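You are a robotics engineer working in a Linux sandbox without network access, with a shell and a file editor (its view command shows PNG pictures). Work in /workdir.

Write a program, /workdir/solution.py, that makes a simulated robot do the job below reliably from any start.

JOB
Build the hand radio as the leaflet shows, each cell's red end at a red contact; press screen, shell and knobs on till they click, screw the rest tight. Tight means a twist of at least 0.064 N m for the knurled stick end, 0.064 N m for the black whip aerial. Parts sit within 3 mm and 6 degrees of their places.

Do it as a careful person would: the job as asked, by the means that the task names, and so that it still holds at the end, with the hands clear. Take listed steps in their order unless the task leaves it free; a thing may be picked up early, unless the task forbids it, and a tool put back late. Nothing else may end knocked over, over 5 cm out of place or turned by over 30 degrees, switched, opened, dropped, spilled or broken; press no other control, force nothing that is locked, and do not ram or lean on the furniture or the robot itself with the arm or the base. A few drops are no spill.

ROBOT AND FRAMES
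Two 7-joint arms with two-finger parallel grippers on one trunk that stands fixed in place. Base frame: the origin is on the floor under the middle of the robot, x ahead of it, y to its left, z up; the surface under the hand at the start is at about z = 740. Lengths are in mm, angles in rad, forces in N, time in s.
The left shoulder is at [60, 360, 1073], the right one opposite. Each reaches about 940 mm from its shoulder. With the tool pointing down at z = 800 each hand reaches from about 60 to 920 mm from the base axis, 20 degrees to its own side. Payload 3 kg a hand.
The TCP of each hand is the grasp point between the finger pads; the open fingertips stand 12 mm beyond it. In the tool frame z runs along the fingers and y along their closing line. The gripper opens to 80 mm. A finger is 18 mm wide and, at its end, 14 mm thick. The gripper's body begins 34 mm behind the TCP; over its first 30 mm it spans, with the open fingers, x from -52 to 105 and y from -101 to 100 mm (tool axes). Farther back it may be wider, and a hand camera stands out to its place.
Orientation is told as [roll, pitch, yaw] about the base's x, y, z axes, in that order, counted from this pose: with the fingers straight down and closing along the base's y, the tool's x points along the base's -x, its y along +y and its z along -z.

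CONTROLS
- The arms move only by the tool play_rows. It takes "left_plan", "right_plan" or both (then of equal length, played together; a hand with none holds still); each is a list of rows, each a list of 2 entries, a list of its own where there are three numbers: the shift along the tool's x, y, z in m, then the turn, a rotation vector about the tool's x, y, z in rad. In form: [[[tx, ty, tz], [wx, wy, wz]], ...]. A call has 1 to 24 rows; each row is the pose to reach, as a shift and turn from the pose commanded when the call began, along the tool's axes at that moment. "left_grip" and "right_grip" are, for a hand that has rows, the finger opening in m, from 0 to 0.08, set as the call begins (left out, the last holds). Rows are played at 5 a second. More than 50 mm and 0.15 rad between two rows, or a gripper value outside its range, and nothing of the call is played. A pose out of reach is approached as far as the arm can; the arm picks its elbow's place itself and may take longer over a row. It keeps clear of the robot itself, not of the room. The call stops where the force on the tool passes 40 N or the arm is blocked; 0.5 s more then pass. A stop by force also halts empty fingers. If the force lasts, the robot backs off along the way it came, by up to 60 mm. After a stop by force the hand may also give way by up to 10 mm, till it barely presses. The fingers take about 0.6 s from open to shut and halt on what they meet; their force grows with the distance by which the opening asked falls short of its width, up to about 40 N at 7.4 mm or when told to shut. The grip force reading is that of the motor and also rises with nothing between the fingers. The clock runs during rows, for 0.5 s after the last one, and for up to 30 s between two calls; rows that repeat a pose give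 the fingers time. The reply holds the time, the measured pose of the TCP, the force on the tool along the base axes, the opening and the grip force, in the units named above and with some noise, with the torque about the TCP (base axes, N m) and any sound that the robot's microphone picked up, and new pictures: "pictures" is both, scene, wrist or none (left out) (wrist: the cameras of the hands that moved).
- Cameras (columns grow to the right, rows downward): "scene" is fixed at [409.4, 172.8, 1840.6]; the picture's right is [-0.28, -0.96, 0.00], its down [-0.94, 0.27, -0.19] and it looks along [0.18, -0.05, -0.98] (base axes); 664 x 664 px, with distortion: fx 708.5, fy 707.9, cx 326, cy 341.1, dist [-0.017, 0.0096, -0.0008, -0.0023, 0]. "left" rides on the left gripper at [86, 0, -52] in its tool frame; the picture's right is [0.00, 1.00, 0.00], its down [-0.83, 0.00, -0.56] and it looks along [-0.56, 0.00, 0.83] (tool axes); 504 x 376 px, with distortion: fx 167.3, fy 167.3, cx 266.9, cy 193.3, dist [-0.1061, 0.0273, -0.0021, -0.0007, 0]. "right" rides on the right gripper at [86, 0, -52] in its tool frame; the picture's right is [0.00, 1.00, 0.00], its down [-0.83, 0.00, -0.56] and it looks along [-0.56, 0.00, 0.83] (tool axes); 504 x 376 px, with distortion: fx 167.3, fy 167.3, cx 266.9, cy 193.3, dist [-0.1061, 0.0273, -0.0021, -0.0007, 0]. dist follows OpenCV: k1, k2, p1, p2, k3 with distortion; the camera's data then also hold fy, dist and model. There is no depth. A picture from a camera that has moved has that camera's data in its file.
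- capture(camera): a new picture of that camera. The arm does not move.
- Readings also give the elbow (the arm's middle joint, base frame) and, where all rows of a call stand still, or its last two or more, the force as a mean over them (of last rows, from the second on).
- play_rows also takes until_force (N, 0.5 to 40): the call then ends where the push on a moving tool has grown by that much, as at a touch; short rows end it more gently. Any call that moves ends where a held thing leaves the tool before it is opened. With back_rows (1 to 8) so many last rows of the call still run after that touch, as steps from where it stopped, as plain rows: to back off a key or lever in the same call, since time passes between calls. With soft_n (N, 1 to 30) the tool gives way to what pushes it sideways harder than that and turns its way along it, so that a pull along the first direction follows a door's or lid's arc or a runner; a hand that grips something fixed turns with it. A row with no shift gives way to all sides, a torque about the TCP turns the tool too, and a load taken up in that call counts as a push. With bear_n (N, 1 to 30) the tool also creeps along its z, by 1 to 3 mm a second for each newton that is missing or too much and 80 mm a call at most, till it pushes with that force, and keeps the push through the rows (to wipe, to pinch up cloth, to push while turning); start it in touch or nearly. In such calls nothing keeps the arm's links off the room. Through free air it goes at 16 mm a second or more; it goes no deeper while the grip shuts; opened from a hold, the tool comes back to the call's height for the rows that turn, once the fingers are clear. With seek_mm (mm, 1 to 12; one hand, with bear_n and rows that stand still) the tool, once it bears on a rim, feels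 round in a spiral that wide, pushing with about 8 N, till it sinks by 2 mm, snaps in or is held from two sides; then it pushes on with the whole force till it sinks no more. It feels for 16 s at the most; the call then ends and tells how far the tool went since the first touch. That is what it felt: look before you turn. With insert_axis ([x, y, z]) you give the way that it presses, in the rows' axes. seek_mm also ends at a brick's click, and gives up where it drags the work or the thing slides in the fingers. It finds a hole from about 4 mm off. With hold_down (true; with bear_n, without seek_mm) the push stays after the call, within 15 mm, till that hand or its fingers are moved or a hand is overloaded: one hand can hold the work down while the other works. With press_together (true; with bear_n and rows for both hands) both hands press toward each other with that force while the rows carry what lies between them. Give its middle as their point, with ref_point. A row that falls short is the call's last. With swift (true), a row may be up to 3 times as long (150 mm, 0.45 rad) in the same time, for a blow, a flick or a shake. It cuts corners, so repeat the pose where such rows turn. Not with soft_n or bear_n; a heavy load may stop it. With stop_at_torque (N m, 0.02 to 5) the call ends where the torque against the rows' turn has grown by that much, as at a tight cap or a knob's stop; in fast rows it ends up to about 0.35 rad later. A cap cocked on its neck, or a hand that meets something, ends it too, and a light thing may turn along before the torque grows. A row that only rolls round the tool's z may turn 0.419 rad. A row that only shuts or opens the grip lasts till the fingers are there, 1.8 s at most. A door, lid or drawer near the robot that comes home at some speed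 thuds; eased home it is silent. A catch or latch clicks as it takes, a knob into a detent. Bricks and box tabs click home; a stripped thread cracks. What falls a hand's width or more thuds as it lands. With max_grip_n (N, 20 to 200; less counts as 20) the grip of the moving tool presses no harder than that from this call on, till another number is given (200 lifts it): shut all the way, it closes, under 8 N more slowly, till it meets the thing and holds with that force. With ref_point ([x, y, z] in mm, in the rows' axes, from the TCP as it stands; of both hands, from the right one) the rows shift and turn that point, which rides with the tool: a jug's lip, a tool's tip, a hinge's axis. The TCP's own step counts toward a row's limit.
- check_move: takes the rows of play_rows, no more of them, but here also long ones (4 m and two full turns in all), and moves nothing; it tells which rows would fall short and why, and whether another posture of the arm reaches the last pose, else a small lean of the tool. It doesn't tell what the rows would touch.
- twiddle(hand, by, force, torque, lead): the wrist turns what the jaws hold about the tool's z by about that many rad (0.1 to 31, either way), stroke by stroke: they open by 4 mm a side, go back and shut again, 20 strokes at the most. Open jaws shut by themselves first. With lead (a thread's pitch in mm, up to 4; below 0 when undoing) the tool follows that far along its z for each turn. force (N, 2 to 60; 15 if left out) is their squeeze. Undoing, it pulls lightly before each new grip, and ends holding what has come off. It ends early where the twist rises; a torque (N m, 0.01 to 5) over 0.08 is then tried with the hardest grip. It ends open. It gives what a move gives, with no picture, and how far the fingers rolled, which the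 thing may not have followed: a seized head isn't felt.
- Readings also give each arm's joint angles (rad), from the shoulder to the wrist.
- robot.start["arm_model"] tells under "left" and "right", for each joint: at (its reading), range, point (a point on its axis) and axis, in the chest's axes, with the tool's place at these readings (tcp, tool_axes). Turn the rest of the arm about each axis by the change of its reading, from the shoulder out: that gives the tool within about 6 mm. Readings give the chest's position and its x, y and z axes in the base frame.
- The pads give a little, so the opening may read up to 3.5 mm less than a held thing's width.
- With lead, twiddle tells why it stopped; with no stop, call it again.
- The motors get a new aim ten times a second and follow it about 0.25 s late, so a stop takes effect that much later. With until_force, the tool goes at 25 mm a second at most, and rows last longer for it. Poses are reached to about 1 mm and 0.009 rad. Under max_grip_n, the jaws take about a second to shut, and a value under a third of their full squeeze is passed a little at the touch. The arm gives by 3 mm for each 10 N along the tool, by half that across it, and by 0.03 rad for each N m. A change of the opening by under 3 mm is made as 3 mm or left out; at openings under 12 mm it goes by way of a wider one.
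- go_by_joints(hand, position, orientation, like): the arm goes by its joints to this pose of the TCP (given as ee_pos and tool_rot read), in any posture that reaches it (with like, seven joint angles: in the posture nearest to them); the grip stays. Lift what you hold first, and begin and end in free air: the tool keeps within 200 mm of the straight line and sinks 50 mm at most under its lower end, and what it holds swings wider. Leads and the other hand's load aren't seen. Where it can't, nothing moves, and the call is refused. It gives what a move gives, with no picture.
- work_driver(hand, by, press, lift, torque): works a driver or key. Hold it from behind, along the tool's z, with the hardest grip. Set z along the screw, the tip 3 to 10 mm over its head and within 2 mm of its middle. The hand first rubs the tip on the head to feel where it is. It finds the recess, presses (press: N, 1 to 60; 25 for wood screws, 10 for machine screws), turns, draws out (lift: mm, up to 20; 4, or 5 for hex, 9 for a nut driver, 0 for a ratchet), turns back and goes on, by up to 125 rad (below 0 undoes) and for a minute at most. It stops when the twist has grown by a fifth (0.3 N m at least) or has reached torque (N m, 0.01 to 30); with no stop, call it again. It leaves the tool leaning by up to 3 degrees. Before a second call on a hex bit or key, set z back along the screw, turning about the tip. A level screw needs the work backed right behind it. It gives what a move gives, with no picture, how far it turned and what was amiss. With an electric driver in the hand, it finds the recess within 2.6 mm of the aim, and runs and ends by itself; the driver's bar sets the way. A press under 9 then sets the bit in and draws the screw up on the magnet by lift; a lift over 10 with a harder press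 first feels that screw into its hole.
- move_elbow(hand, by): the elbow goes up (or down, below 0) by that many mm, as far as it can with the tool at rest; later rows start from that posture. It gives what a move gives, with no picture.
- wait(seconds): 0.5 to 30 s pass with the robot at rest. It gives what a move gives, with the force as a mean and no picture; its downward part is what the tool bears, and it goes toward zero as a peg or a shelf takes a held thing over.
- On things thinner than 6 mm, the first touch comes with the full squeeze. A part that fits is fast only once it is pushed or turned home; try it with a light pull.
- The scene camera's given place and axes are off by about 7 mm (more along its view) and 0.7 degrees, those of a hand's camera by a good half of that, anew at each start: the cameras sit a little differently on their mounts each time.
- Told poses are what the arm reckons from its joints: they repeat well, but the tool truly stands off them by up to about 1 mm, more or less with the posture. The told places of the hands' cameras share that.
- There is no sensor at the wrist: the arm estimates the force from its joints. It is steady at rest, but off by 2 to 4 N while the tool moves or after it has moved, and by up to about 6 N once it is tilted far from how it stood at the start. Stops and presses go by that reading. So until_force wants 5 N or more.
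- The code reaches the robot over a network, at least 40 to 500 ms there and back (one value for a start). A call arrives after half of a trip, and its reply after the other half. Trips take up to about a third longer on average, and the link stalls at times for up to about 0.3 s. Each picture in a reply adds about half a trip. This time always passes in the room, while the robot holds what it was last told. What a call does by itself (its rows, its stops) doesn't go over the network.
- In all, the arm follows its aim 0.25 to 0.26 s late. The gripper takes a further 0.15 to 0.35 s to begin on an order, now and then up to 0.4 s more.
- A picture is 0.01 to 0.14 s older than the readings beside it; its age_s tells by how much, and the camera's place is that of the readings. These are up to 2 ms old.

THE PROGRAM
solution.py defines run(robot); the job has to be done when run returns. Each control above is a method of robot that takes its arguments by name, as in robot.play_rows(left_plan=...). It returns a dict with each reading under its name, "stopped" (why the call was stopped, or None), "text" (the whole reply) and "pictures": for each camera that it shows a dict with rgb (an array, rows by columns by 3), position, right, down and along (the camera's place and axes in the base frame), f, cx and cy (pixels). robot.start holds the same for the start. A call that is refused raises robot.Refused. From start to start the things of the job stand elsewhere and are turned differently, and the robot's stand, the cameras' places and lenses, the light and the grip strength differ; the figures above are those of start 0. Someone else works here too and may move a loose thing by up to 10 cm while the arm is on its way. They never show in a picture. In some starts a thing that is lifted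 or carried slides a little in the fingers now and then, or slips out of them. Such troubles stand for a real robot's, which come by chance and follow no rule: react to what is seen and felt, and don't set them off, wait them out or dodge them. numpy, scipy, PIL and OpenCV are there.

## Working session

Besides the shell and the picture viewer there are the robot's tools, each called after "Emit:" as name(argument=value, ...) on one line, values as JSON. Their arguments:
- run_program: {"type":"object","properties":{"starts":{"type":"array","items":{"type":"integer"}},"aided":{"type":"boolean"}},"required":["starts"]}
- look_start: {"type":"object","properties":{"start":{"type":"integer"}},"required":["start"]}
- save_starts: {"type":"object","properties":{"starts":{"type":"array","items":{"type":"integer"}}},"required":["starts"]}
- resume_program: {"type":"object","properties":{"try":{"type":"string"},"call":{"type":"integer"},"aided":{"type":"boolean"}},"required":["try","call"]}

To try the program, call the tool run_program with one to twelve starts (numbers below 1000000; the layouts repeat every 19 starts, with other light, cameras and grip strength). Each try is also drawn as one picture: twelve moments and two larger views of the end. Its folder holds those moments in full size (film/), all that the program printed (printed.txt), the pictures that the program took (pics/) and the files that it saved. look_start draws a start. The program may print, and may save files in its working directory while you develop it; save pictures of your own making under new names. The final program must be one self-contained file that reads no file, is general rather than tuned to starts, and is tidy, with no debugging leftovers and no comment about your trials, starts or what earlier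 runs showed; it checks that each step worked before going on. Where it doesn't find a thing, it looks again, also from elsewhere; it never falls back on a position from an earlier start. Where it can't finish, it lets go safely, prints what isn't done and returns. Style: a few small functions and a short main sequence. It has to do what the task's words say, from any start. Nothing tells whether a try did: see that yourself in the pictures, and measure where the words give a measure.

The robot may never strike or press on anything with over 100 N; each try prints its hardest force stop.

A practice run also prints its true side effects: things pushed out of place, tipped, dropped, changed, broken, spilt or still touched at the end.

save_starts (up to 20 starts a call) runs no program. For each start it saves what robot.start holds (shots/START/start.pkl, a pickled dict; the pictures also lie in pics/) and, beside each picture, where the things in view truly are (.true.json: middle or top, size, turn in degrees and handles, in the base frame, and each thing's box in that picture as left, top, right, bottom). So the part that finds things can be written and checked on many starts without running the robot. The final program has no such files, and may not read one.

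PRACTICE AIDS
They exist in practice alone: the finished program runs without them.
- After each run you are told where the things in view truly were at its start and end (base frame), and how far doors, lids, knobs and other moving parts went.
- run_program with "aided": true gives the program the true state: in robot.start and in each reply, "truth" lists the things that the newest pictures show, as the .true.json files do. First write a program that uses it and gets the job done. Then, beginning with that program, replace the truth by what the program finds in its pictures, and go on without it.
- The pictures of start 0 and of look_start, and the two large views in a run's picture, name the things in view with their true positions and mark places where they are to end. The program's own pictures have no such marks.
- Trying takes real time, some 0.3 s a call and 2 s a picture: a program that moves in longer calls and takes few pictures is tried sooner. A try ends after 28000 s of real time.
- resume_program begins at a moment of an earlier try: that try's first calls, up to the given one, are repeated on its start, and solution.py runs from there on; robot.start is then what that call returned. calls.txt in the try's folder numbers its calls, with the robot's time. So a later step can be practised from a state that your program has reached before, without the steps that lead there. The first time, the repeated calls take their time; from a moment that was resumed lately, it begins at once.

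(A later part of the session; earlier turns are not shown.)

```bash
cd /workdir; cat src/g_job.py
```

```text
from f_find import *  # DEV


# ---------------------------------------------------------------- taking and putting down

def checkpoint(state, tag):  # DEV
    pass  # DEV


def state(arm, home, tag):  # DEV
    reply = arm.last  # DEV
    note(tag, (arm.tool - home)[:3, 3], arm.force, "w", arm.opening, str(reply["stopped"])[:90].split("hand): ")[-1][:45], [w for w in reply["text"].split("\n") if not w.startswith(("left", "right", "ch", "cl", "stopped"))])  # DEV


def settle(arm, goal):
    """Goes the last bit to a pose, and makes up for what the arm stops short."""
    arm.line(goal)
    arm.line(goal @ inv(arm.tool) @ arm.aim)


def sag(arm, view):
    """How much farther out of the fingers than thought a view shows the held part, and the share of edges met."""
    view, give = View(view.picture, arm.mount, np.eye(4), arm.opening), np.array([.01, .4, 3, 1e-3, 1e-3, 1e-3])
    fits = [fit(arm.held.kind.shape, pose(Z * z) @ arm.hold, [view], give, (2, 1.5, 1.2)) for z in (0, 3, -3, 6)]
    T, share = max(fits, key=lambda f: f[1] - .015 * abs(f[0][2, 3] - arm.hold[2, 3]))
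    return T[2, 3] - arm.hold[2, 3], share


def check_hold(arm, view):
    """Makes sure that the held part still sits in the fingers as it was gripped."""
    (before, fitted), (now, share) = arm.first_seen, sag(arm, view)
    note("hold", arm.opening - arm.width, "sag", now - before, "share", share, "of", fitted)  # DEV
    if abs(arm.opening - arm.width) > 1.5 or share < .5 * fitted or now - max(before, -.4) > 1.6:
        raise Trouble(f"the {arm.held.kind.name} has slid in the fingers")


def grasp(plan):
    """Grips a part as planned."""
    part, arm, bench = plan.part, plan.arm, plan.arm.bench
    cloud, goal = bench.cloud(part), part.T @ inv(plan.hold)
    note("plan", part.kind.name, arm.side, plan.cost, inv(plan.hold)[:3, 3], lean(goal), lean(plan.goal @ inv(plan.hold)), lean(plan.goal))  # DEV
    stroke = next((s for s in (22, 16, 11, 8) if hand_clearance(bench, goal, cloud, plan.width, s)[0] > 1.5), 6)
    arm.travel(pose(Z * HOVER) @ goal)
    view = arm.look(grip=plan.width + stroke)
    shift, share = drift(view, [(part.kind.shape, part.T)], bench.neighbours(part.middle, part))
    note("pick", part.kind.name, arm.side, "stroke", stroke, "drift", shift, share)  # DEV
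    if share < .22:
        raise Trouble(f"the {part.kind.name} is not under the hand")
    part.T, goal = pose(shift) @ part.T, pose(shift) @ goal
    arm.line(goal, until_force=8)
    if not arm.is_at(goal, 2):
        arm.line(goal @ inv(arm.tool) @ arm.aim, step=2, until_force=6)
    note("at grip", (inv(goal) @ arm.tool)[:3, 3], rotvec(inv(goal) @ arm.tool) * 1000)  # DEV
    if arm.tool[2, 3] > goal[2, 3] + 2.5:
        raise Trouble(f"the fingers met something beside the {part.kind.name}")
    hold = pose((inv(arm.tool) @ part.T - plan.hold)[:3, 3] * [1, 0, 1]) @ plan.hold
    view = arm.look(grip=0, max_grip_n=45)
    if not -3.5 < arm.opening - plan.width < 1.5:
        if arm.opening < 3:
            bench.lose(part)
        arm.play([arm.aim], grip=plan.width + stroke)
        raise Trouble(f"the fingers did not shut on the {part.kind.name} as they should")
    arm.held, arm.hold, arm.width = part, hold, arm.opening
    arm.first_seen = sag(arm, view)
    note("gripped", arm.opening, "of", plan.width, *arm.first_seen)  # DEV


def lift(arm, **options):
    return arm.line(pose(Z * HOVER) @ arm.aim, **options)


def carry(arm, goal):
    """Lifts the gripped part and brings it over a goal; gives the view from there."""
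    if lift(arm)["stopped"]:
        raise Trouble(f"the {arm.held.kind.name} did not come free")
    arm.travel(pose(Z * HOVER) @ goal @ inv(arm.hold))
    view = arm.look()
    check_hold(arm, view)
    return view


def let_go(arm, stroke):
    """Opens the fingers a little and lifts the hand clear."""
    arm.held = None
    arm.play([arm.aim], grip=arm.width + stroke)
    arm.relax()
    lift(arm)


def set_down(arm, goal, slack=0.):
    """Lowers the held part onto the mat or the table and lets go; it may hang lower than thought by the slack."""
    part, home = arm.held, goal @ inv(arm.hold)
    arm.line(pose(Z * (5 + slack)) @ home)
    arm.line(pose(-Z * (1 + slack)) @ home, step=2, until_force=5)
    state(arm, home, "set")  # DEV
    let_go(arm, 10)
    part.T = on_ground(part.kind, part.T, part.middle, arm.bench)


def put_aside(arm):
    """Sets the held part down on a free spot, tilted as it is."""
    part, bench = arm.held, arm.bench
    for spot, spin in itertools.product(free_spots(bench, part), sorted(SPINS - np.pi, key=abs)):
        goal = pose(spot, Z * spin) @ pose(-part.middle) @ part.T
        goal = pose(-Z * bench.hover(part.kind.shape, goal)) @ goal
        tool, cloud = goal @ inv(arm.hold), bench.cloud(part)
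        clear = hand_clearance(bench, pose(Z * 2) @ tool, cloud, arm.width, 10) > 0
        if clear and reach_costs(arm, [tool], cloud)[0] < 1:
            arm.travel(pose(Z * HOVER) @ tool)
            return set_down(arm, goal, slack=12)
    raise Trouble(f"there is no place for the {part.kind.name}")


def free_hands(arms):
    """Lifts the hands clear and puts down what they hold."""
    for arm in arms:
        arm.relax()
        if arm.tool[2, 3] < arm.bench.tray[2, 3] + 130 and lift(arm, until_force=15)["stopped"] and arm.held:
            let_go(arm, 5)
        if arm.held:
            put_aside(arm)


def plan_relief(part, arms):
    """A plan to set a part down in a better way or, where it is hemmed in, to move a loose neighbour away."""
    near = [other for other in arms[0].bench.loose() if norm(other.middle - part.middle) < 150]
    for mover in sorted(near, key=lambda other: norm(other.middle - part.middle)):
        if mover is not part:
            locate(mover, arms)
        plan = plan_rest(mover, arms)
        if plan:
            return plan
    raise Trouble(f"there is no way to take the {part.kind.name}")


def set_right(part, goal, arms):
    """Measures a part and sets things right till it can be taken to its goal; gives the plan for that."""
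    for _ in range(6):
        locate(part, arms)
        plan = plan_seat(part, goal, arms)
        if plan:
            return plan
        plan = plan_relief(part, arms)
        grasp(plan)
        carry(plan.arm, plan.goal)
        set_down(plan.arm, plan.goal)
    raise Trouble(f"the {part.kind.name} could not be set right")


# ---------------------------------------------------------------- building

TIGHT = .09  # N m
TRIES, PATIENCE = 8, 4500  # for each seat, and s in all


class Seat:
    """A part's place in the radio, how far above it the way in begins, and the push that takes the part home."""

    def __init__(self, kind, at, depth, push, turn=(0, 0, 0)):
        self.kind, self.T, self.depth, self.push = kind, pose(at, turn), depth, push
        self.part, self.clicked = None, False


def radio_seats():
    """The seats in the order of the leaflet."""
    return [*(Seat(CELL, (-44, y + 32.3, 16.5), 14, 15, X * np.pi / 2) for y in (48.5, -48.5)),
            Seat(SENDER, (45, 0, 4.7), 8, 8), Seat(SPEAKER, (-43, 0, 4.7), 6.5, 8), Seat(BOARD, (1.5, 0, 9), 8, 8),
            Seat(SCREEN, (-8.6, 0, 10.6), 10, 25), *(Seat(POT, (42, y, 4.7), 7.5, 8) for y in (58, -58)),
            Seat(RED_GIMBAL, (0, 50, 5), 8.5, 8), Seat(BLUE_GIMBAL, (0, -50, 5), 8.5, 8),
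            Seat(SHELL, (0, 0, 11.9), 25, 30), *(Seat(KNOB, (42, y, 36.6), 11, 25) for y in (58, -58)),
            *(Seat(STICK, (0, y, 44.3), 9, 8) for y in (50, -50)), Seat(AERIAL, (45, 0, 37.5), 9, 8)]


def radio_drift(view, bench, part, T):
    """By how much a view shows the radio shifted from where it is known to be, with a part at T in the way."""
    seated = [(shape, at) for shape, at in bench.seated() if at is not part.T]
    if any(shape is SHELL.shape for shape, _ in seated):
        return drift(view, seated, [(part.kind.shape, T)])[0]
    return drift(view, [(MARKS, bench.tray)], seated + [(part.kind.shape, T)])[0]


def insert(arm, seat, home):
    """Lowers the held part into its seat, feeling for the seat if it meets a rim."""
    sunk = home[2, 3] + (5.3 if seat.kind in SCREWED else 2.8)
    arm.line(pose(Z * (home[2, 3] - 3 - arm.aim[2, 3])) @ arm.aim, step=2, until_force=6)
    state(arm, home, "down")  # DEV
    for width in (3, 5):
        if arm.tool[2, 3] > sunk:
            touch = arm.tool[2, 3]
            arm.play([arm.aim], bear_n=seat.push, seek_mm=width)
            state(arm, home, "seek")  # DEV
            arm.relax()
            if seat.kind in SCREWED and arm.tool[2, 3] < touch - 3:
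                return
    if arm.tool[2, 3] > sunk:
        raise Trouble(f"the {seat.kind.name} did not go in")


def press(arm, seat, home):
    """Pushes the held part home; gives whether it is fast. A missing click is sought by setting it on a bit aside."""
    arm.play([arm.aim] * 6, bear_n=seat.push)
    state(arm, home, "push")  # DEV
    for x, y in sorted(itertools.product((-1, 1, 0), repeat=2), key=norm):
        seat.clicked |= arm.clicked
        if seat.clicked or seat.kind not in CLICKED:
            return True
        arm.relax()
        arm.follow([pose(4.5 * Z) @ home, pose(4.5 * Z + 1.8 * unit(x * X + y * Y)) @ home])
        arm.play([arm.aim] * 15, bear_n=30)
        state(arm, home, "dab")  # DEV
    seat.clicked |= arm.clicked
    return seat.clicked


def screw(arm):
    """Turns the part that the hand has set on a thread; gives whether it got tight."""
    arm.play([arm.aim] * 3, bear_n=5)
    arm.held = None
    arm.relax()
    for _ in range(4):
        reply = arm.read(arm.robot.twiddle(hand=arm.side, by=20, lead=.7, torque=TIGHT))
        state(arm, arm.aim, "twiddle")  # DEV
        if reply["stopped"]:
            break
    arm.relax()
    return "torque asked" in str(reply["stopped"])


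def confirm(part, goal, view, arms):
    """Makes sure from a view, or else from a closer look, that a part sits at its goal."""
    bench, shape = arms[0].bench, part.kind.shape
    shown = pose(radio_drift(view, bench, part, goal)) @ goal
    others = bench.neighbours(goal[:3, 3], part)
    T, share = fit(shape, shown, [view], np.array([1, 1, 2, .03, .03, .03]), others=others)
    note("seated", part.kind.name, apply(T, shape.middle) - apply(shown, shape.middle), part.kind.apart(T, shown), share)  # DEV
    part.T, part.seated = goal, False
    if share < .42 or part.kind.apart(T, shown) > 2.5:
        locate(part, arms)
        if part.kind.apart(part.T, goal) > 3.5:
            raise Trouble(f"the {part.kind.name} is not in its place")
    part.T, part.seated = goal, True


def fit_part(seat, arms):
    """Brings the nearest part of its kind to a seat and makes it fast."""
    bench = arms[0].bench
    goal = bench.tray @ seat.T
    part = min((part for part in bench.loose() if part.kind is seat.kind), key=lambda p: norm(p.middle - goal[:3, 3]))
    plan = set_right(part, goal, arms)
    arm = plan.arm
    arm.clicked = False
    grasp(plan)
    if part.kind.apart(part.T, goal) < 5.5:
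        home = pose(Z * (goal[2, 3] - part.T[2, 3])) @ arm.tool
    else:
        seat.clicked, view = False, carry(arm, plan.goal)
        home = pose(radio_drift(view, bench, part, part.T)) @ plan.goal @ inv(arm.hold)
        note("aim", (home - plan.goal @ inv(arm.hold))[:3, 3])  # DEV
        checkpoint((arms, SEATS), "hover" + seat.kind.name)  # DEV
        settle(arm, pose(Z * max(seat.depth + 3, 20)) @ home)
    insert(arm, seat, home)
    fast = screw(arm) if seat.kind in SCREWED else press(arm, seat, home)
    let_go(arm, 6)
    confirm(part, goal, arm.look(), arms)
    if not fast:
        part.seated = False
        raise Trouble(f"the {seat.kind.name} is not fast yet")
    seat.part = part


def review(seats, arms):
    """Makes sure that the parts in the open radio, as far as nothing lies on them, are still in their seats."""
    bench = arms[0].bench
    for side in (1, -1):
        mine = [seat for seat in seats if seat.part and (seat.T[1, 3] >= 0) == (side > 0)]
        view = mine and look_at(nearest_arm(arms, bench.tray[:3, 3]), apply(bench.tray, (0, 32 * side, 20)), 60,
                                near=125, along=-Z)
        for seat in mine:
            part, loose = seat.part, [(part.kind.shape, part.T) for part in bench.loose()]
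            if unhidden(view, apply(part.T, part.kind.shape.dots), loose).mean() > .6:
                seat.part = None
                confirm(part, part.T, view, arms)
                seat.part = part


def build(seats, arms):
    """Fills the seats in their order; after trouble it takes stock and tries again."""
    troubles, shaken = [], False
    while seat := next((seat for seat in seats if not seat.part), None):
        try:
            if shaken:
                free_hands(arms)
            if not arms[0].bench.scene:
                get_bearings(arms)
                checkpoint((arms, seats), "bearings")  # DEV
            keep_track(arms)
            if seat.kind is SHELL or shaken and seat.kind not in (KNOB, *SCREWED):
                review(seats, arms)
            shaken = False
            fit_part(seat, arms)
            checkpoint((arms, seats), "done" + seat.kind.name)  # DEV
        except (Trouble, ValueError, arms[0].robot.Refused) as trouble:
            note("TROUBLE", trouble, "" if isinstance(trouble, Trouble) else __import__("traceback").format_exc())  # DEV
            troubles, shaken = troubles + [seat], True
            if troubles.count(seat) == TRIES or max(arm.clock for arm in arms) > PATIENCE:
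                raise
            print(f"Trying again: {trouble}.")


def withdraw(arms):
    """Puts down what the hands still hold and takes them clear of the bench."""
    with contextlib.suppress(Trouble, ValueError):
        free_hands(arms)
    for arm in arms:
        with contextlib.suppress(Trouble):
            arm.park()


def run(robot):
    seats, arms = radio_seats(), []
    globals()["SEATS"] = seats  # DEV
    try:
        arms = set_up(robot)
        build(seats, arms)
    except (Trouble, ValueError, robot.Refused) as trouble:
        print(f"Stopped: {trouble}.")
    withdraw(arms)
    undone = [seat.kind.name for seat in seats if not seat.part]
    print("Not fitted: " + ", ".join(undone) + "." if undone else "The radio is built.")
```

```bash
cd /workdir; cat src/e_plan.py; cat ck.py ed.py t48.py t19.py
```

```text
from d_arm import *  # DEV


# ---------------------------------------------------------------- planning

HOVER = 45
SPINS = np.arange(12) * np.pi / 6


def viewpoint(arm, target, radius, seen=(), like=None, near=95., but=None, along=None, firm=.35):
    """A pose like a given one from which the hand's camera sees a ball whole, from a new side or along a line."""
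    like = arm.tool if like is None else like
    heading, options = np.arctan2(-like[1, 0], -like[0, 0]), []
    for spin, tilt in itertools.product(heading + SPINS, (0, .3, .55)):
        turn = turned(Z * spin) @ turned(-Y * tilt) @ DOWN
        cost = norm(rotvec(turn @ inv(like))) * firm
        for ahead, aside, far in itertools.product((.1, .32, .55), (-.7, -.35, 0, .35, .7), (1, 1.3, 1.7, 2.3)):
            if abs(ahead - .32) + radius / (near * far) < .52 or (ahead == .32 and not aside):
                ray = turn[:3, :3] @ unit(np.array([-np.tan(ahead), aside, 1]))
                gain = min([1., *(np.arccos(min(1, ray @ r)) for r in seen)]) if along is None else 2 * ray @ along
                options.append((cost - 2 * gain + far + 4 * max(0, ray[2] + .66) + .1 * abs(aside),
                                target - near * far * ray - turn[:3, :3] @ arm.mount[:3, 3], turn))
    options.sort(key=lambda option: option[0])
    cloud, others = arm.bench.cloud(), arm.bench.cloud(but)
    others = others[(norm(others - target) < 130) & (norm(others - target) > radius)]
    for k in range(0, len(options), 120):
        poses = [pose(at, turn[:3, :3]) for _, at, turn in options[k:k + 120]]
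        for T, q, cramp in zip(poses, *arm.chain.solve(poses)):
            if cramp < 1 and min(arm.clearance(T, cloud, q), hand_clearance(arm.bench, T, cloud, arm.opening)) > 16:
                sight = spread(target, apply(T, arm.mount[:3, 3]), 6)
                if but is None or k > 300 or norm(sight[:, None] - others).min(initial=99) > 7:
                    return T, q
    raise Trouble("there is no place to look from")


class Grip:
    """A way to lay the fingers on a part: their axes in its frame, and the shifts that the TCP may take."""

    def __init__(self, part, solid, closing, pitch):
        low, high = solid.low, solid.high
        middle = (low.mean(0) + high.mean(0)) / 2
        along = turned(closing * pitch)[:3, :3] @ unit(cross(closing, cross(closing, part.T[2, :3])))
        self.part, self.solid, self.width = part, solid, np.ptp(np.r_[low, high] @ closing)
        self.frame = pose(middle, np.transpose([cross(closing, along), closing, along]))
        self.pick = part.T @ self.frame
        self.shifts = None

    def prepare(self, bench, cloud):
        """Weighs the shifts by how well the pads hold there and how clear the hand stays."""
        solid, closing = self.solid, self.frame[:3, 1]
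        flat = not solid.is_round or abs(closing[2]) > .5
        patch = spread(solid.low.mean(0), solid.high.mean(0), 1)
        if flat:
            patch = np.array([p[:3] for p in solid.skin(1.4) if p[3:] @ closing > .99])
        patch = apply(inv(self.frame), patch)
        shifts = np.array([(x, 0, z) for x in np.arange(-22, 23, 1.) for z in np.arange(-26, 12, 1.)])
        shifts = shifts[(shifts[:, 0] % 2 == 0) | (self.width < 13)]
        on = patch - shifts[:, None]
        touch = np.clip(np.minimum(9 - np.abs(on[..., 0]), np.minimum(12 - on[..., 2], on[..., 2] + 9)) / 3, 0, 1)
        share = touch.sum(1) / (65 if flat else 12)
        shifts, touch, share = (a[share > .3] for a in (shifts, touch, share))
        self.centres = apply(self.frame, touch @ patch / touch.sum(1)[:, None])
        off_middle = np.abs(touch @ patch[:, 0] / touch.sum(1) - shifts[:, 0])
        self.costs, self.shifts = 2 * np.maximum(0, 1 - share) + .4 / (1 + share) + .02 * off_middle, shifts
        own = apply(inv(self.frame), self.part.kind.shape.dots)
        own = own[(np.abs(own[:, 1]) > self.width / 2 + 1) | (own[:, 2] < shifts[:, 2].min(initial=12) - 9)]
        if len(shifts):
            self.weigh(hand_clearance(bench, self.pick, apply(self.pick, own), self.width + 2, 10, shifts, 3), 1, 1.5)
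        if len(self.shifts):
            self.weigh(hand_clearance(bench, self.pick, cloud, self.width, 6, self.shifts, 3), .8, 2.5)

    def weigh(self, gaps, least, ample):
        self.costs = self.costs + .25 * np.maximum(0, ample - gaps)
        self.shifts, self.costs, self.centres = (a[gaps > least] for a in (self.shifts, self.costs, self.centres))

    def best_hold(self, goal, bench, cloud):
        """The cost, and the part's pose in the hand, of the best shift for setting it down at a goal."""
        if self.shifts is None:
            self.prepare(bench, cloud)
        if not len(self.shifts):
            return np.inf, None
        gaps = hand_clearance(bench, goal @ self.frame, cloud, self.width, 4, self.shifts, 2)
        lever = norm(((self.centres - self.part.kind.shape.middle) @ goal[:3, :3].T)[:, :2])
        costs = np.where(gaps > .3, self.costs + lever / 25 + .3 * np.maximum(0, 1.5 - gaps), np.inf)
        return costs.min(), inv(self.frame @ pose(self.shifts[costs.argmin()]))


def grips(part, solid):
    """The grips that come at a solid of a part from above, with the fingers closing about level."""
    T, closings = part.T, [X, Y, -X, -Y]
    if solid.is_round:
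        level = unit(cross(T[2, :3], Z)) if lean(T) > .02 else X
        closings = [level, -level] if lean(T) > .2 else [turned(Z * spin)[:3, :3] @ level for spin in SPINS]
    pitches = np.arange(-10, 11) * np.pi / 36 if lean(T) > .5 else np.arange(-4, 5) * np.pi / 18
    found = [Grip(part, solid, c, pitch) for c in closings + [Z, -Z] if abs(T[2, :3] @ c) < .42
             for pitch in pitches + upright_pitch(T, c, lean(T) < .5)]
    return [grip for grip in found if grip.pick[2, 2] < -.6 and grip.width < 70]


def upright_pitch(T, closing, wanted):
    """The pitch at which a grip runs along the axis of a part that leans."""
    return wanted * np.arcsin(cross(unit(cross(closing, cross(closing, T[2, :3]))), -Z * np.sign(T[2, 2])) @ closing)


class Carry:
    """A plan: which arm takes a part how, and where to."""

    def __init__(self, cost, arm, grip, hold, goal):
        self.cost, self.arm, self.hold, self.goal = cost, arm, hold, goal
        self.part, self.width = grip.part, grip.width


def plan_carry(part, handle, goals_for, arms):
    """The cheapest way to carry a part to one of the goals, with costs, that each grip has; None if none."""
    bench, options, plans = arms[0].bench, [], []
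    cloud = bench.cloud(part)
    candidates = [(grip, goals) for grip in grips(part, handle) for goals in [goals_for(grip)] if goals]
    for arm in arms if candidates else ():
        cramps = reach_costs(arm, [grip.pick for grip, _ in candidates], cloud)
        options += [(cost + cramp + .6 * lean(grip.pick) + .08 * np.arccos(np.clip(
            grip.pick[:3, 1] @ (goal @ grip.frame)[:3, 1], -1, 1)), arm, grip, goal)
            for (grip, goals), cramp in zip(candidates, cramps) if cramp < np.inf for cost, goal in goals]
    options.sort(key=lambda option: option[0])
    while options and (not plans or options[0][0] < min(plan.cost for plan in plans) - .4) and len(plans) < 30:
        options = [option for option in options if option[2].shifts is None or len(option[2].shifts)]
        batch, options = options[:60], options[60:]
        for arm in arms:
            mine = [option for option in batch if option[1] is arm]
            for (cost, _, grip, goal), cramp in zip(mine, reach_costs(arm, [o[3] @ o[2].frame for o in mine], cloud)):
                best = min((plan.cost for plan in plans), default=np.inf)
                extra, hold = grip.best_hold(goal, bench, cloud) if cost + cramp < best - .1 else (np.inf, None)
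                if cost + cramp + extra < best:
                    extra += max(reach_costs(arm, [part.T @ inv(hold), goal @ inv(hold)], cloud))
                plans += [Carry(cost + cramp + extra, arm, grip, hold, goal)] * int(extra < np.inf)
    return min(plans, key=lambda plan: plan.cost, default=None)


def reach_costs(arm, tools, cloud):
    """How awkward it is for an arm to come down to each pose; inf where it cannot."""
    if not tools:
        return []
    joints, low = arm.chain.solve([pose(Z * 8) @ T for T in tools])
    high = arm.chain.solve([pose(Z * (HOVER + 12)) @ T for T in tools], joints)[1]
    return [cost if cost < 2 and arm.clearance(T, cloud, q) > 5 else np.inf
            for T, q, cost in zip(tools, joints, np.maximum(low, high))]


def seat_goals(kind, seat, most_lean):
    """For each grip, the ways to end in a seat with the hand nearly upright."""
    def goals(grip):
        ends = [seat @ twin for twin in kind.twins[::1 + (kind.fold == ROUND)]] if lean(seat) < 1 else [seat]
        if lean(seat) > 1 and kind.fold == ROUND:
            roll = np.arctan2(*-seat[2, 1::-1]) - np.arctan2(*grip.frame[1::-1, 2])
            ends = [seat @ turned(Z * roll)] * int(kind is not CELL or abs(grip.frame[2, 1]) < .5)
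        return [(3 * lean(end @ grip.frame), end) for end in ends if (end @ grip.frame)[2, 2] < -np.cos(most_lean)]
    return goals


def rest_goals(kind, up, spot, bench, askew):
    """For each grip, the ways to set the part down at a spot, with `up` on top or at most `askew` off it."""
    def goals(grip):
        found, wanted = [], up @ grip.frame[:3, :3]
        for off, drop in itertools.product((0, .09, -.09, .17, -.17, .26, -.26), (.3, 3) if askew else (.3,)):
            tilt = np.arctan2(wanted[0], -wanted[2]) + off
            if abs(off) <= askew and abs(wanted[1]) < .1 and abs(tilt) < .93:
                T = turned(Y * tilt) @ DOWN @ inv(grip.frame)
                T = pose(spot - apply(T, kind.shape.middle)) @ T
                T = pose(Z * (drop - bench.hover(kind.shape, T))) @ T
                found += [(4 * abs(off) + .1 * drop + .6 * abs(tilt), pose(spot, Z * spin) @ pose(-spot) @ T)
                          for spin in SPINS]
        return found
    return goals


def free_spots(bench, part):
    """A few clear and level places for setting a part down, the best first."""
    x, y = np.meshgrid(np.arange(-300., 100, 12), np.arange(-420., 420, 12))
    points = apply(bench.tray, np.c_[x.ravel(), y.ravel(), 0 * x.ravel()])
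    points[:, 2] = bench.ground(points)
    radius = part.kind.shape.size / 2
    room = cKDTree(bench.cloud(part)[:, :2]).query(points[:, :2])[0] - radius
    level = bench.ground(points, radius + 12) == bench.ground(points, -radius - 12)
    costs = np.where(level & (room > 28), norm(points[:, :2] - [480, 0]) / 120 - np.minimum(room, 75) / 40, np.inf)
    spots = []
    while len(spots) < 3 and costs.min() < np.inf:
        spots.append(points[costs.argmin()])
        costs[norm(points - spots[-1]) < 60] = np.inf
    return spots


def on_ground(kind, T, spot, bench):
    """The pose in which a part, turned about as T is, rests level at a spot."""
    T = levelled(kind, T)[0]
    T = pose(spot - apply(T, kind.shape.middle)) @ T
    return pose(-Z * bench.hover(kind.shape, T)) @ T


def plan_seat(part, goal, arms):
    """A plan to take a part straight to its seat."""
    most_lean = .02 if part.kind in (KNOB, *SCREWED) else .2
    return plan_carry(part, part.kind.handles[0], seat_goals(part.kind, goal, most_lean), arms)


def plan_upright(part, handle, arms):
    """A plan to set a part down nearer to the robot and the right way up; one that is upside down, on its side."""
    bench, up = arms[0].bench, part.T[2, :3]
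    wanted = [unit(up * [1, 1, 0] + 1e-3 * X)] if part.kind is CELL else [Z] if up[2] > -.5 else [X, Y, -X, -Y]
    for top, spot in itertools.product(wanted, free_spots(bench, part)):
        plan = plan_carry(part, handle, rest_goals(part.kind, top, spot, bench, .27 * (top @ up < .8)), arms)
        if plan:
            return plan


def plan_shift(part, handle, arms):
    """A plan to set a part down as it lies, at a place and so turned that it can be righted from there."""
    bench, now, fallback = arms[0].bench, part.T, None
    for spot in free_spots(bench, part):
        rests = [on_ground(part.kind, turned(Z * spin) @ now, spot, bench) for spin in SPINS]
        for rest in sorted(rests, key=lambda T: T[0, 2]):
            plan = plan_carry(part, handle, seat_goals(part.kind, pose(.3 * Z) @ rest, .9), arms)
            part.T, fallback = rest, fallback or plan
            handy = plan and plan_upright(part, part.kind.handles[0], arms)
            part.T = now
            if handy:
                return plan
    return fallback


def plan_rest(part, arms):
    """A plan to set a part down somewhere else, if it can be, in a better way."""
    plans = (planner(part, handle, arms) for handle in part.kind.handles for planner in (plan_upright, plan_shift))
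    return next(filter(None, plans), None)
"""views of a run by call number, calibrated from its checkpoints"""
from rp import *
class Run:
    def __init__(s,run):
        s.run=run; s.P=dict(run_pictures(run)); s.told={}
        s.cks=sorted((int(f.split('/')[-1].split('_')[1]),f) for f in glob.glob(f'/workdir/runs/{run}/ck_*.pkl'))
        for n,f in s.cks:
            if ('hover' in f or 'done' in f) and n in s.P:
                side='right' if 'right' in s.P[n].split('/')[-1] else 'left'
                if side not in s.told:
                    a=devrun.load(f)['state'][0][side=='right']
                    s.told[side]=inv(a.bias@a.tool)@camera_pose(pic(s.P[n]))
        s.arms=s.state(10**9)[0]
    def state(s,n): return devrun.load([f for k,f in s.cks if k<=n][-1])['state']
    def view(s,n,opening=80):
        side='right' if 'right' in s.P[n].split('/')[-1] else 'left'; a=s.arms[side=='right']; p=pic(s.P[n]); p['raw']=p['rgb']; p['rgb']=p['rgb']*a.gains
        tool=inv(a.bias)@camera_pose(p)@inv(s.told[side]); v=View(p,tool@a.mount,tool,opening); v.n=n; return v
    def before(s,n,k): return [s.view(m,20) for m in sorted(m for m in s.P if m<=n)[-k:]]
def show(v,c,half,draw=(),n=200):
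    p=v.picture; v.picture=dict(p,rgb=p['rgb'].clip(0,255).astype(np.uint8)); im=crop(v,c,half,n,draw,g=1); v.picture=p; return im
def sub(f,a,b,n=1):
    f='/workdir/src/'+f; s=open(f).read(); assert s.count(a)>=1,(f,a); open(f,'w').write(s.replace(a,b,n))
def between(f,a,b,new):
    f='/workdir/src/'+f; s=open(f).read(); i=s.index(a); j=s.index(b,i) if b else len(s); open(f,'w').write(s[:i]+new+s[j:])
from ck import *
R=Run('020_start186'); b=R.state(501)[0][0].bench
S=sorted(glob.glob('runs/020_start186/pics/*scene.png'),key=lambda f:int(f.split('/')[-1].split('_')[0])); print([s.split('/')[-1] for s in S][-9:])
V=[R.view(n,20) for n in R.P if 513<n<=525]
c=np.array([462,0,746.])
ims=[label(show(v,c,45,n=300),v.n) for v in V]
s=[f for f in S if int(f.split('/')[-1].split('_')[0])>=500][0]
im=cv2.imread(s)
cv2.imwrite('v/a.png',np.hstack([np.vstack([np.hstack(ims[:3]),np.hstack(ims[3:6])]),cv2.resize(im,(600,600))]))
from off import *
for s in map(int,sys.argv[1:]):
    arms=offline(s); b=arms[0].bench; out=[]; t0=time.time(); miss=[k.name for k in b.missing()]
    b.missing=lambda: []
    for seat in radio_seats():
        goal=b.tray@seat.T; L=[p for p in b.loose() if p.kind is seat.kind]
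        if not L: continue
        p=min(L,key=lambda p:norm(p.middle-goal[:3,3])); steps=[]
        for _ in range(6):
            pl=plan_seat(p,goal,arms)
            if pl: break
            for mv in sorted([o for o in b.loose() if norm(o.middle-p.middle)<150],key=lambda o:norm(o.middle-p.middle)):
                pl2=plan_rest(mv,arms); k=pl2 and ('up' if lean(pl2.goal)<.4 else 'lay')+str(round(pl2.width))
                if pl2: break
            if not pl2: steps.append('FAIL'); break
            steps.append(f"{k}{'' if mv is p else ':'+mv.kind.name}({pl2.cost:.1f})"); mv.T=on_ground(mv.kind,pl2.goal,apply(pl2.goal,mv.kind.shape.middle),b)
        if steps or pl.cost>2: out.append(f"{seat.kind.name} {' '.join(steps)} {pl and round(pl.cost,1)}")
        p.T,p.seated=goal,True
    print(s,round(time.time()-t0),miss,out,flush=True)
```

```bash
cd /workdir; cat src/d_arm.py; sed -n 105,225p src/c_see.py
```

```text
from c_see import *  # DEV


# ---------------------------------------------------------------- the arms

class Trouble(Exception):
    """A step did not go as planned."""


class Chain:
    """The joints of one arm."""

    def __init__(self, start, side):
        model = start["arm_model"][side]
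        chest = pose(start["chest position"], np.transpose(start["chest axes"]))
        self.at = np.array(model["at"])
        self.low, self.high = np.transpose(model["range"])
        self.points = apply(chest, model["point"])
        self.axes = unit(np.array(model["axis"]) @ chest[:3, :3].T)
        self.tool = chest @ pose(model["tcp"], np.transpose(model["tool_axes"]))

    def forward(self, q):
        """For rows of joint angles: the tool's poses, and the points and directions of the axes."""
        T = np.tile(np.eye(4), (len(q), 1, 1))
        points, axes = np.empty((2, len(q), 7, 3))
        for k, (point, axis) in enumerate(zip(self.points, self.axes)):
            points[:, k], axes[:, k] = T[:, :3, :3] @ point + T[:, :3, 3], T[:, :3, :3] @ axis
            K, a = cross(np.eye(3), axis), (q[:, k] - self.at[k])[:, None, None]
            step = np.tile(np.eye(4), (len(q), 1, 1))
            step[:, :3, :3] += np.sin(a) * K + (1 - np.cos(a)) * (K @ K)
            step[:, :3, 3] = point - step[:, :3, :3] @ point
            T = T @ step
        return T @ self.tool, points, axes

    def solve(self, goals, seeds=None):
        """For each pose the joint angles, with the elbow up, and how awkward they are (inf: out of reach)."""
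        goals = np.reshape(goals, (-1, 4, 4))
        low, high = self.low + .12, self.high - .12
        low[3] = .62
        if seeds is None:
            way = goals[:, :2, 3] - self.points[0, :2]
            seeds = np.tile([0, .5, 0, 1.8, 0, .8, 0], (len(goals), 1))
            seeds[:, 0] = np.arctan2(way[:, 1], way[:, 0]) * self.axes[0, 2]
            tools, _, axes = self.forward(seeds)
            rest = goals[:, :3, :3] @ tools[:, :3, :3].transpose(0, 2, 1)
            quat = Rotation.from_matrix(rest).as_quat()
            spin = 2 * np.arctan2(np.sum(quat[:, :3] * axes[:, 6], 1), quat[:, 3])
            first = (low[6] + high[6]) / 2 - np.pi
            seeds[:, 6] = (spin - first) % (2 * np.pi) + first
        q = np.clip(np.broadcast_to(seeds, (len(goals), 7)), low, high)
        for k in range(26):
            tools, points, axes = self.forward(q)
            miss = np.c_[(goals[:, :3, 3] - tools[:, :3, 3]) / 300, Rotation.from_matrix(
                goals[:, :3, :3] @ tools[:, :3, :3].transpose(0, 2, 1)).as_rotvec()]
            J = np.concatenate([cross(axes, tools[:, None, :3, 3] - points) / 300, axes], 2).transpose(0, 2, 1)
            free = np.where((q <= low) | (q >= high), .02, 1.) if k % 3 else np.ones_like(q)
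            pull = -q * [0, 0, .5, 0, .05, 0, 0] * (k < 16) * free
            JW = J * free[:, None]
            gain = np.linalg.solve(JW @ J.transpose(0, 2, 1) + (.02 if k < 6 else 2e-4) * np.eye(6),
                                   miss[..., None] - J @ pull[..., None])
            step = pull + (JW.transpose(0, 2, 1) @ gain)[..., 0]
            q = np.clip(q + step / np.maximum(1, np.abs(step).max(1) / .5)[:, None], low, high)
        cramp = np.maximum(0, .3 - np.minimum(q - low, high - q)).sum(1) * 3 + .3 * np.abs(q[:, 2])
        cramp += 3 * np.maximum(0, .4 - q[:, 5])
        return q, np.where(norm(miss) < .003, cramp, np.inf)


def hand_clearance(bench, tool, cloud, opening, stroke=0., shifts=np.zeros((1, 3)), most=30.):
    """How far the hand, at each of the shifts along its axes, stays from the bench and the cloud."""
    middles, halves = hand_boxes(opening, stroke)
    corners = (middles[:, None] + halves[:, None] * BOX_POINTS).reshape(-1, 3)
    gaps = bench.room(apply(tool, corners + shifts[:, None])).min(1)
    cloud = apply(inv(tool), cloud[norm(cloud - tool[:3, 3]) < 220])
    for middle, half in zip(middles, halves):
        near = cloud[np.all((cloud > middle - half + shifts.min(0) - most)
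                            & (cloud < middle + half + shifts.max(0) + most), 1)]
        gaps = np.minimum(gaps, (np.abs(near - middle - shifts[:, None]) - half).max(2).min(1, initial=most))
    return gaps


def shaded(body, eye, points):
    """Whether an arm, given by points along its middle, stands between each point and the eye."""
    rays, body = unit(points - eye)[..., None, :], body - eye
    return np.any((norm(cross(rays, body)) < 72) & (np.sum(rays * body, -1) > 0), -1)


class Arm:
    """One arm with its hand and camera."""

    def __init__(self, robot, side, bench):
        self.robot, self.side, self.bench = robot, side, bench
        self.chain = Chain(robot.start, side)
        self.other = self.gains = self.held = self.hold = self.width = self.first_seen = None
        self.bias, self.clicked = np.eye(4), False
        self.read(robot.start)
        self.aim, self.posture = self.tool, self.joints
        self.mount = inv(self.tool) @ camera_pose(robot.start["pictures"][side])
        self.home, self.parked = self.tool, self.body(self.joints)

    def read(self, reply):
        turn = Rotation.from_euler("xyz", reply[self.side + "_tool_rot"]).as_matrix()
        self.tool = inv(self.bias) @ pose(reply[self.side + "_ee_pos"], turn) @ DOWN
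        self.joints, self.clock = np.array(reply[self.side + "_joint angles"]), reply["clock"]
        self.opening = reply[self.side + "_gripper_width"]
        self.force = np.array(reply[self.side + "_contact_force"])
        self.clicked |= any(word in str(reply.get("heard")) for word in ("snap", "click"))
        self.last = dict(stopped=reply["stopped"], text=reply["text"]) if "text" in reply else None  # DEV
        note("HEARD", reply.get("heard")) if reply.get("heard") else 0  # DEV
        if self.held:
            self.held.T = self.tool @ self.hold
            if "left the tool" in str(reply["stopped"]) or self.opening < min(self.width - 4, 8):
                part, self.held, self.aim = self.held, None, self.tool
                self.bench.lose(part)
                raise Trouble(f"the {part.kind.name} slipped out of the fingers")
        return reply

    def play(self, poses, grip=None, **options):
        """Plays one call of rows through the given poses."""
        steps = [inv(self.aim) @ T for T in poses]
        options[self.side + "_plan"] = [[(T[:3, 3] / 1000).tolist(), rotvec(T).tolist()] for T in steps]
        if grip is not None:
            options[self.side + "_grip"] = float(np.clip(grip, 0, 80)) / 1000
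        reply = self.read(self.robot.play_rows(**options))
        self.aim = self.tool if reply["stopped"] or "bear_n" in options or not self.is_at(poses[-1]) else poses[-1]
        return reply

    def follow(self, stops, step=48., **options):
        """Moves the tool straight from pose to pose."""
        rows = []
        for a, b in zip([self.aim] + stops, stops):
            way = np.r_[b[:3, 3] - a[:3, 3], rotvec(b @ inv(a))]
            n = int(max(norm(way[:3]) / step, norm(way[3:]) / .145)) + 1
            rows += [nudged(a, way * k / n) for k in range(1, n + 1)]
        for k in range(0, len(rows), 24):
            reply = self.play(rows[k:k + 24], **options)
            if self.aim is self.tool:
                break
        return reply

    def line(self, goal, step=25., **options):
        return self.follow([goal], step, **options)

    def look(self, **options):
        picture = self.play([self.aim], pictures="wrist", **options)["pictures"][self.side]
        self.gains = white_balance(picture["rgb"]) if self.gains is None else self.gains
        picture = dict(picture, rgb=picture["rgb"] * (1 if self.gains is None else self.gains))
        return View(picture, self.tool @ self.mount, self.tool, self.opening)

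    def jump(self, goal, joints):
        """Takes a posture by the joints, if the arm agrees to it."""
        told = self.bias @ goal @ DOWN
        with contextlib.suppress(self.robot.Refused):
            reply = self.read(self.robot.go_by_joints(
                hand=self.side, position=told[:3, 3].tolist(), like=joints.tolist(),
                orientation=Rotation.from_matrix(told[:3, :3]).as_euler("xyz").tolist()))
            self.aim = self.tool if reply["stopped"] else goal

    def relax(self):
        """Commands the pose that the tool has, so that it pushes no more."""
        self.jump(self.tool, self.joints)

    def body(self, joints):
        """Points along the middle of the upper arm, the forearm and the hand."""
        (tool,), (points,), _ = self.chain.forward(joints[None])
        hand = apply(tool, [-207 * Z, -140 * Z, (0, 45, -70), (0, -45, -70), (50, 0, -50)])
        return np.r_[spread(points[1], points[3], 60), spread(points[3], points[4], 60), points[4:5], hand]

    def clearance(self, tool, cloud, joints):
        """How far the forearm and the wrist stay from the bench, the cloud and the other arm."""
        points = self.chain.forward(joints[None])[1][0]
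        links = np.r_[spread(points[3], points[4], 60), points[4:5], apply(tool, [-207 * Z, -150 * Z])]
        return min(self.bench.room(links).min(), norm(links[:, None] - cloud[::8]).min(),
                   norm(links[:, None] - self.other.parked).min() - 85) - 68

    def choose_home(self, eye):
        """Picks a place to wait at, on the arm's own side, where it hides little of the bench from an eye."""
        points, bench = self.bench.table(40)[0].reshape(-1, 3), self.bench
        weights = np.exp(-norm(apply(inv(bench.tray), points) / [250, 400, np.inf]) ** 2)
        homes = [pose((x, y * np.sign(self.chain.points[0, 1]), bench.tray[2, 3] + z)) @ DOWN
                 for x in (250, 370, 500) for y in (300, 380, 460) for z in (250, 400, 550)]
        options = [(np.average(shaded(self.body(q), eye, points), weights=weights) + .1 * cramp
                    + norm(np.abs(T[:3, 3]) - (330, 480, 1000)) / 6000, T, q)
                   for T, q, cramp in zip(homes, *self.chain.solve(homes))
                   if hand_clearance(bench, T, np.empty((0, 3)), 80) > 10]
        _, self.home, joints = min(options, key=lambda option: option[0])
        self.parked = self.body(joints)

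    def margins(self, path, cloud):
        """How far the arm, the hand and its load stay from all else, for rows of joint angles."""
        tree, gaps = cKDTree(cloud), []
        for q, tool in zip(path, self.chain.forward(path)[0]):
            gap = min(self.clearance(tool, cloud, q), hand_clearance(self.bench, tool, cloud, self.opening)[0])
            if self.held:
                dots = self.held.kind.shape.dots
                load = apply(tool @ self.hold, dots[::len(dots) // 200 + 1])
                gap = min(gap, self.bench.room(load).min(), tree.query(load, distance_upper_bound=40)[0].min() - 3)
            gaps.append(gap)
        return np.array(gaps)

    def route(self, goal, joints):
        """The room to spare on a way to a goal, and its poses; it leads higher where the direct way is tight."""
        cloud, best, start = self.bench.cloud(self.held), None, self.joints
        if np.abs(start - self.posture)[:6].max() > .7:
            start = self.chain.solve(self.tool, self.posture)[0][0]
        for rise, back in ((0, 0), (85, 0), (110, 0), (140, 0), (140, 30), (190, 90), (240, 180)):
            stops = [start]
            for T, q in ((self.tool, start), (goal, joints)) if rise else ():
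                via = nudged(T, np.r_[-back * unit(T[:3, 3] - self.chain.points[0])[:2],
                                      max(0, self.bench.tray[2, 3] + rise - T[2, 3]), 0, 0, 0])
                stops.append(self.chain.solve(via, q)[0][0] if norm(via[:3, 3] - T[:3, 3]) > 1 else q)
            path = np.vstack([np.linspace(a, b, 40) for a, b in zip(stops, stops[1:] + [joints])])
            tools = self.chain.forward(path)[0]
            turns = Rotation.from_matrix(tools[:, :3, :3])
            rows = np.r_[0, np.cumsum(np.maximum(norm(np.diff(tools[:, :3, 3], axis=0)) / 42,
                                                 (turns[1:] * turns[:-1].inv()).magnitude() / .13))]
            path = np.transpose([np.interp(np.linspace(0, rows[-1], 3 * int(rows[-1]) + 7), rows, q) for q in path.T])
            gaps = self.margins(path, cloud)
            spare = np.min(gaps - np.minimum(18, np.linspace(gaps[0], gaps[-1], len(gaps)) - 3))
            if best is None or spare > best[0] + 2:
                best = spare, path
            if spare > 0:
                break
        note("route", rise, best[0], len(best[1]) // 3) if best[0] < 0 else 0  # DEV
        return best[0], [*self.chain.forward(best[1][2:-1:3])[0], goal]

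    def approach(self, goal, joints, least=-9):
        """Goes toward a pose, unless the way is too tight; gives whether the tool got there."""
        spare, poses = self.route(goal, joints)
        if spare > least:
            self.follow(poses)
            self.posture = joints
            note("posture", self.side, self.joints - joints) if np.abs(self.joints - joints).max() > .5 else 0  # DEV
        return self.is_at(goal)

    def travel(self, goal, joints=None):
        """Goes to a pose through free air, if need be by way of the waiting place."""
        self.other.park()
        joints = self.chain.solve(goal)[0][0] if joints is None else joints
        if not self.approach(goal, joints):
            note("DETOUR", self.side, self.tool[:3, 3], goal[:3, 3])  # DEV
            self.park()
            if not self.approach(goal, joints):
                raise Trouble(f"the {self.side} arm did not get to where it was sent")

    def is_at(self, goal, within=6.5):
        return norm(self.tool[:3, 3] - goal[:3, 3]) < within and norm(rotvec(goal @ inv(self.tool))) < .03

    def park(self):
        """Goes to the waiting place and takes the usual posture there."""
        if not self.is_at(self.home):
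            joints = self.chain.solve(self.home)[0][0]
            if not self.approach(self.home, joints, -np.inf):
                self.line(pose(Z * max(0, self.bench.tray[2, 3] + 200 - self.aim[2, 3])) @ self.aim)
            self.jump(self.home, joints)
    def slopes(self):
        """For each of eight directions and each pixel, 0 to 255: how clearly an edge runs across it there."""
        if "slopes" not in self.maps:
            contrast, angle = self.contrast()
            clear = np.clip(contrast * 1.6 - .3, 0, 1) * (contrast > .7 * cv2.dilate(contrast, None)) * self.free
            self.maps["slopes"] = np.array([cv2.blur(cv2.dilate(
                (255 * clear * np.clip(2.2 * np.cos(angle - k * np.pi / 4) - 1.05, 0, 1)).astype(np.uint8),
                None), (3, 3)) for k in range(8)])
        return self.maps["slopes"]

    def edges(self, points, across, colours, reach):
        """Seeks an edge near each point: how far it lies across (px), the mm per pixel, and how clear it is."""
        pixels = self.project(points)
        along = unit(self.project(points + .3 * cross(unit(points - self.eye), across)) - pixels)
        way = (self.project(points + .3 * across) - pixels) / .3
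        way -= along * np.sum(way * along, 1)[:, None]
        k = np.arange(-int(2 * reach) - 2, int(2 * reach) + 3) / 2
        line = pixels[:, None] + k[:, None] * unit(way)[:, None]
        profile = sum(lookup(self.image, line + s * along[:, None]) for s in (-1, 0, 1)) / 3
        step = profile[:, 2:] - profile[:, :-2]
        step = np.where(colours[:, None] == "mark", np.maximum(0, -step.sum(2)) / 1.7, norm(step))
        a, b, c = step[:, :-2], step[:, 1:-1], step[:, 2:]
        contrast = b / (np.sqrt(profile[:, 2:-2].mean(2) + 10) * 1.2) * ((b >= a) & (b > c))
        hue = np.ones_like(contrast)
        for colour in set(colours) & set(COLOURS) - {"silver"}:
            inside = (line[:, 2:-2] - 1.8 * unit(way)[:, None])[colours == colour]
            hue[colours == colour] = .3 + .7 * lookup(self.likeness(colour), inside) / 255
        merit = np.minimum(contrast, 1 + .2 * contrast) * hue * np.exp(-(k[2:-2] / reach) ** 2)
        i = np.arange(len(b)), merit.argmax(1)
        offset = k[2:-2][i[1]] + np.clip(.25 * (a - c)[i] / np.minimum((a - 2 * b + c)[i], -1e-6), -.25, .25)
        return offset, 1 / (norm(way) + 1e-6), np.clip(contrast[i] * 1.6 - .3, 0, 1) * hue[i]


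# ---------------------------------------------------------------- fitting shapes to pictures

ANY_WAY = np.array([20, 20, 20, .5, .5, .5])
ON_LEVEL = np.array([20, 20, .15, 1e-5, 1e-5, .5])


def unhidden(view, points, others):
    """Which points the view shows with none of the other things, given as shape and pose, before them."""
    seen = view.shows(points)
    for shape, T in others:
        seen &= ~shape.hides(apply(inv(T), points), apply(inv(T), view.eye))
    return seen


def sightings(view, shape, T, reach, others=()):
    """The shape's edges as found in a view: points, directions across (px per mm), offsets (px), weights."""
    points, across, colours = shape.outline(T, view.eye)
    seen = unhidden(view, points, others)
    offset, scale, weight = view.edges(points[seen], across[seen], colours[seen], reach)
    return points[seen], across[seen] / scale[:, None], offset, weight


def robust_step(J, offset, weight, width, give, strayed):
    """The step that explains most offsets; `give` is how far each unknown may stray from its first guess."""
    step = np.zeros(J.shape[1])
    for _ in range(4):
        w = weight / (1 + ((offset - J @ step) / width) ** 2) ** 2
        step = np.linalg.solve((J.T * w) @ J + np.diag(give ** -2.), (J.T * w) @ offset - strayed / give ** 2)
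    return step


def fit(shape, T, views, give=ANY_WAY, reaches=(3, 2, 2, 1.5, 1.2, 1.2), others=()):
    """The pose near T at which the shape's edges lie on those in the views, and the share that does."""
    strayed, pivot = np.zeros(6), shape.middle
    for reach in reaches:
        found = [sightings(view, shape, T, reach, others) for view in views]
        points, across, offset, weight = map(np.concatenate, zip(*found))
        J = np.c_[across, cross(points - apply(T, pivot), across)]
        step = robust_step(J, offset, weight, reach * .7, give, strayed)
        strayed += step
        T = nudged(T @ pose(pivot), step) @ pose(-pivot)
    return T, np.sum(weight * np.exp(-((offset - J @ step) / .8) ** 2)) / (len(weight) + 5)


def plan_view(view, T, half, gap):
    """The colours of the plane z = 0 of T as seen from above, and where the view shows it."""
    x, y = np.meshgrid(*(np.arange(-h, h + gap / 2, gap) for h in half), indexing="ij")
    points = apply(T, np.stack([x, y, 0 * x], -1))
    return view.colours(points), view.shows(points)


def find_mat(views, height):
    """A first guess at the tray's frame, from the blue mat on the table; None if no mat shows."""
    level, best = pose((600, 0, height - TABLE_Z)), (1500, None)
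    for turn in np.arange(-.5, .51, .025):
        frame, votes = level @ turned(Z * turn), 0
        for view in views:
            rgb, seen = plan_view(view, frame, (400, 700), 5)
            blueness = np.log((rgb[..., 2] + 5) / (rgb[..., 0] + 5))
            votes = votes + seen * ((blueness > .25) - 1. * (blueness < -.15))
        sums = cv2.boxFilter(np.clip(votes, -1, 1), -1, (157, 57), normalize=False)
        i, j = np.unravel_index(sums.argmax(), sums.shape)
        if sums.max() > best[0]:
            best = sums.max(), frame @ pose((i * 5 - 400, j * 5 - 700, 0))
    return best[1]


def spot_marks(view, tray):
    """How well, and how far shifted in the tray's plane, a view shows the white marks of the tray."""
    x, y = np.meshgrid(np.arange(-58., 59), np.arange(-86., 87), indexing="ij")
    marks = np.any([s.holds(np.stack([x, y, 0 * x + 10], -1), .3) for s in BRACKETS], 0)
    rgb, seen = plan_view(view, tray @ pose(Z * 9.5), (88, 116), 1)
    grey = np.log(rgb.min(2) + 10)
    grey = np.clip(grey - cv2.GaussianBlur(grey, (0, 0), 4), -.4, .4) * seen
    likeness = cv2.matchTemplate(grey, cv2.GaussianBlur(marks.astype(np.float32), (0, 0), 1), cv2.TM_CCOEFF_NORMED)
    return likeness.max(), np.subtract(np.unravel_index(likeness.argmax(), likeness.shape), 30)


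def calibrate(views, tray, distant):
    """From views of the empty tray: its pose, the camera's true mount on the hand, and the share of edges met."""
    mount, trials = inv(views[0].tool) @ views[0].camera, []
    for rise, turn in itertools.product((-8, -4, 0, 4, 8), (-.03, 0, .03)):
        guess = tray @ pose(Z * rise, Z * turn)
        likeness, shifts = zip(*(spot_marks(view, guess) for view in views))
        trials.append((sum(likeness), guess, rise, shifts))
    _, guess, rise, shifts = max(trials, key=lambda trial: trial[0])
    rows = [np.c_[-guess[:3, :3].T @ view.camera[:3, :3], np.eye(3)[:, :2]] for view in views]
    step = robust_step(np.vstack(rows), np.c_[shifts, [rise] * len(views)].ravel(), 1, 10,
```

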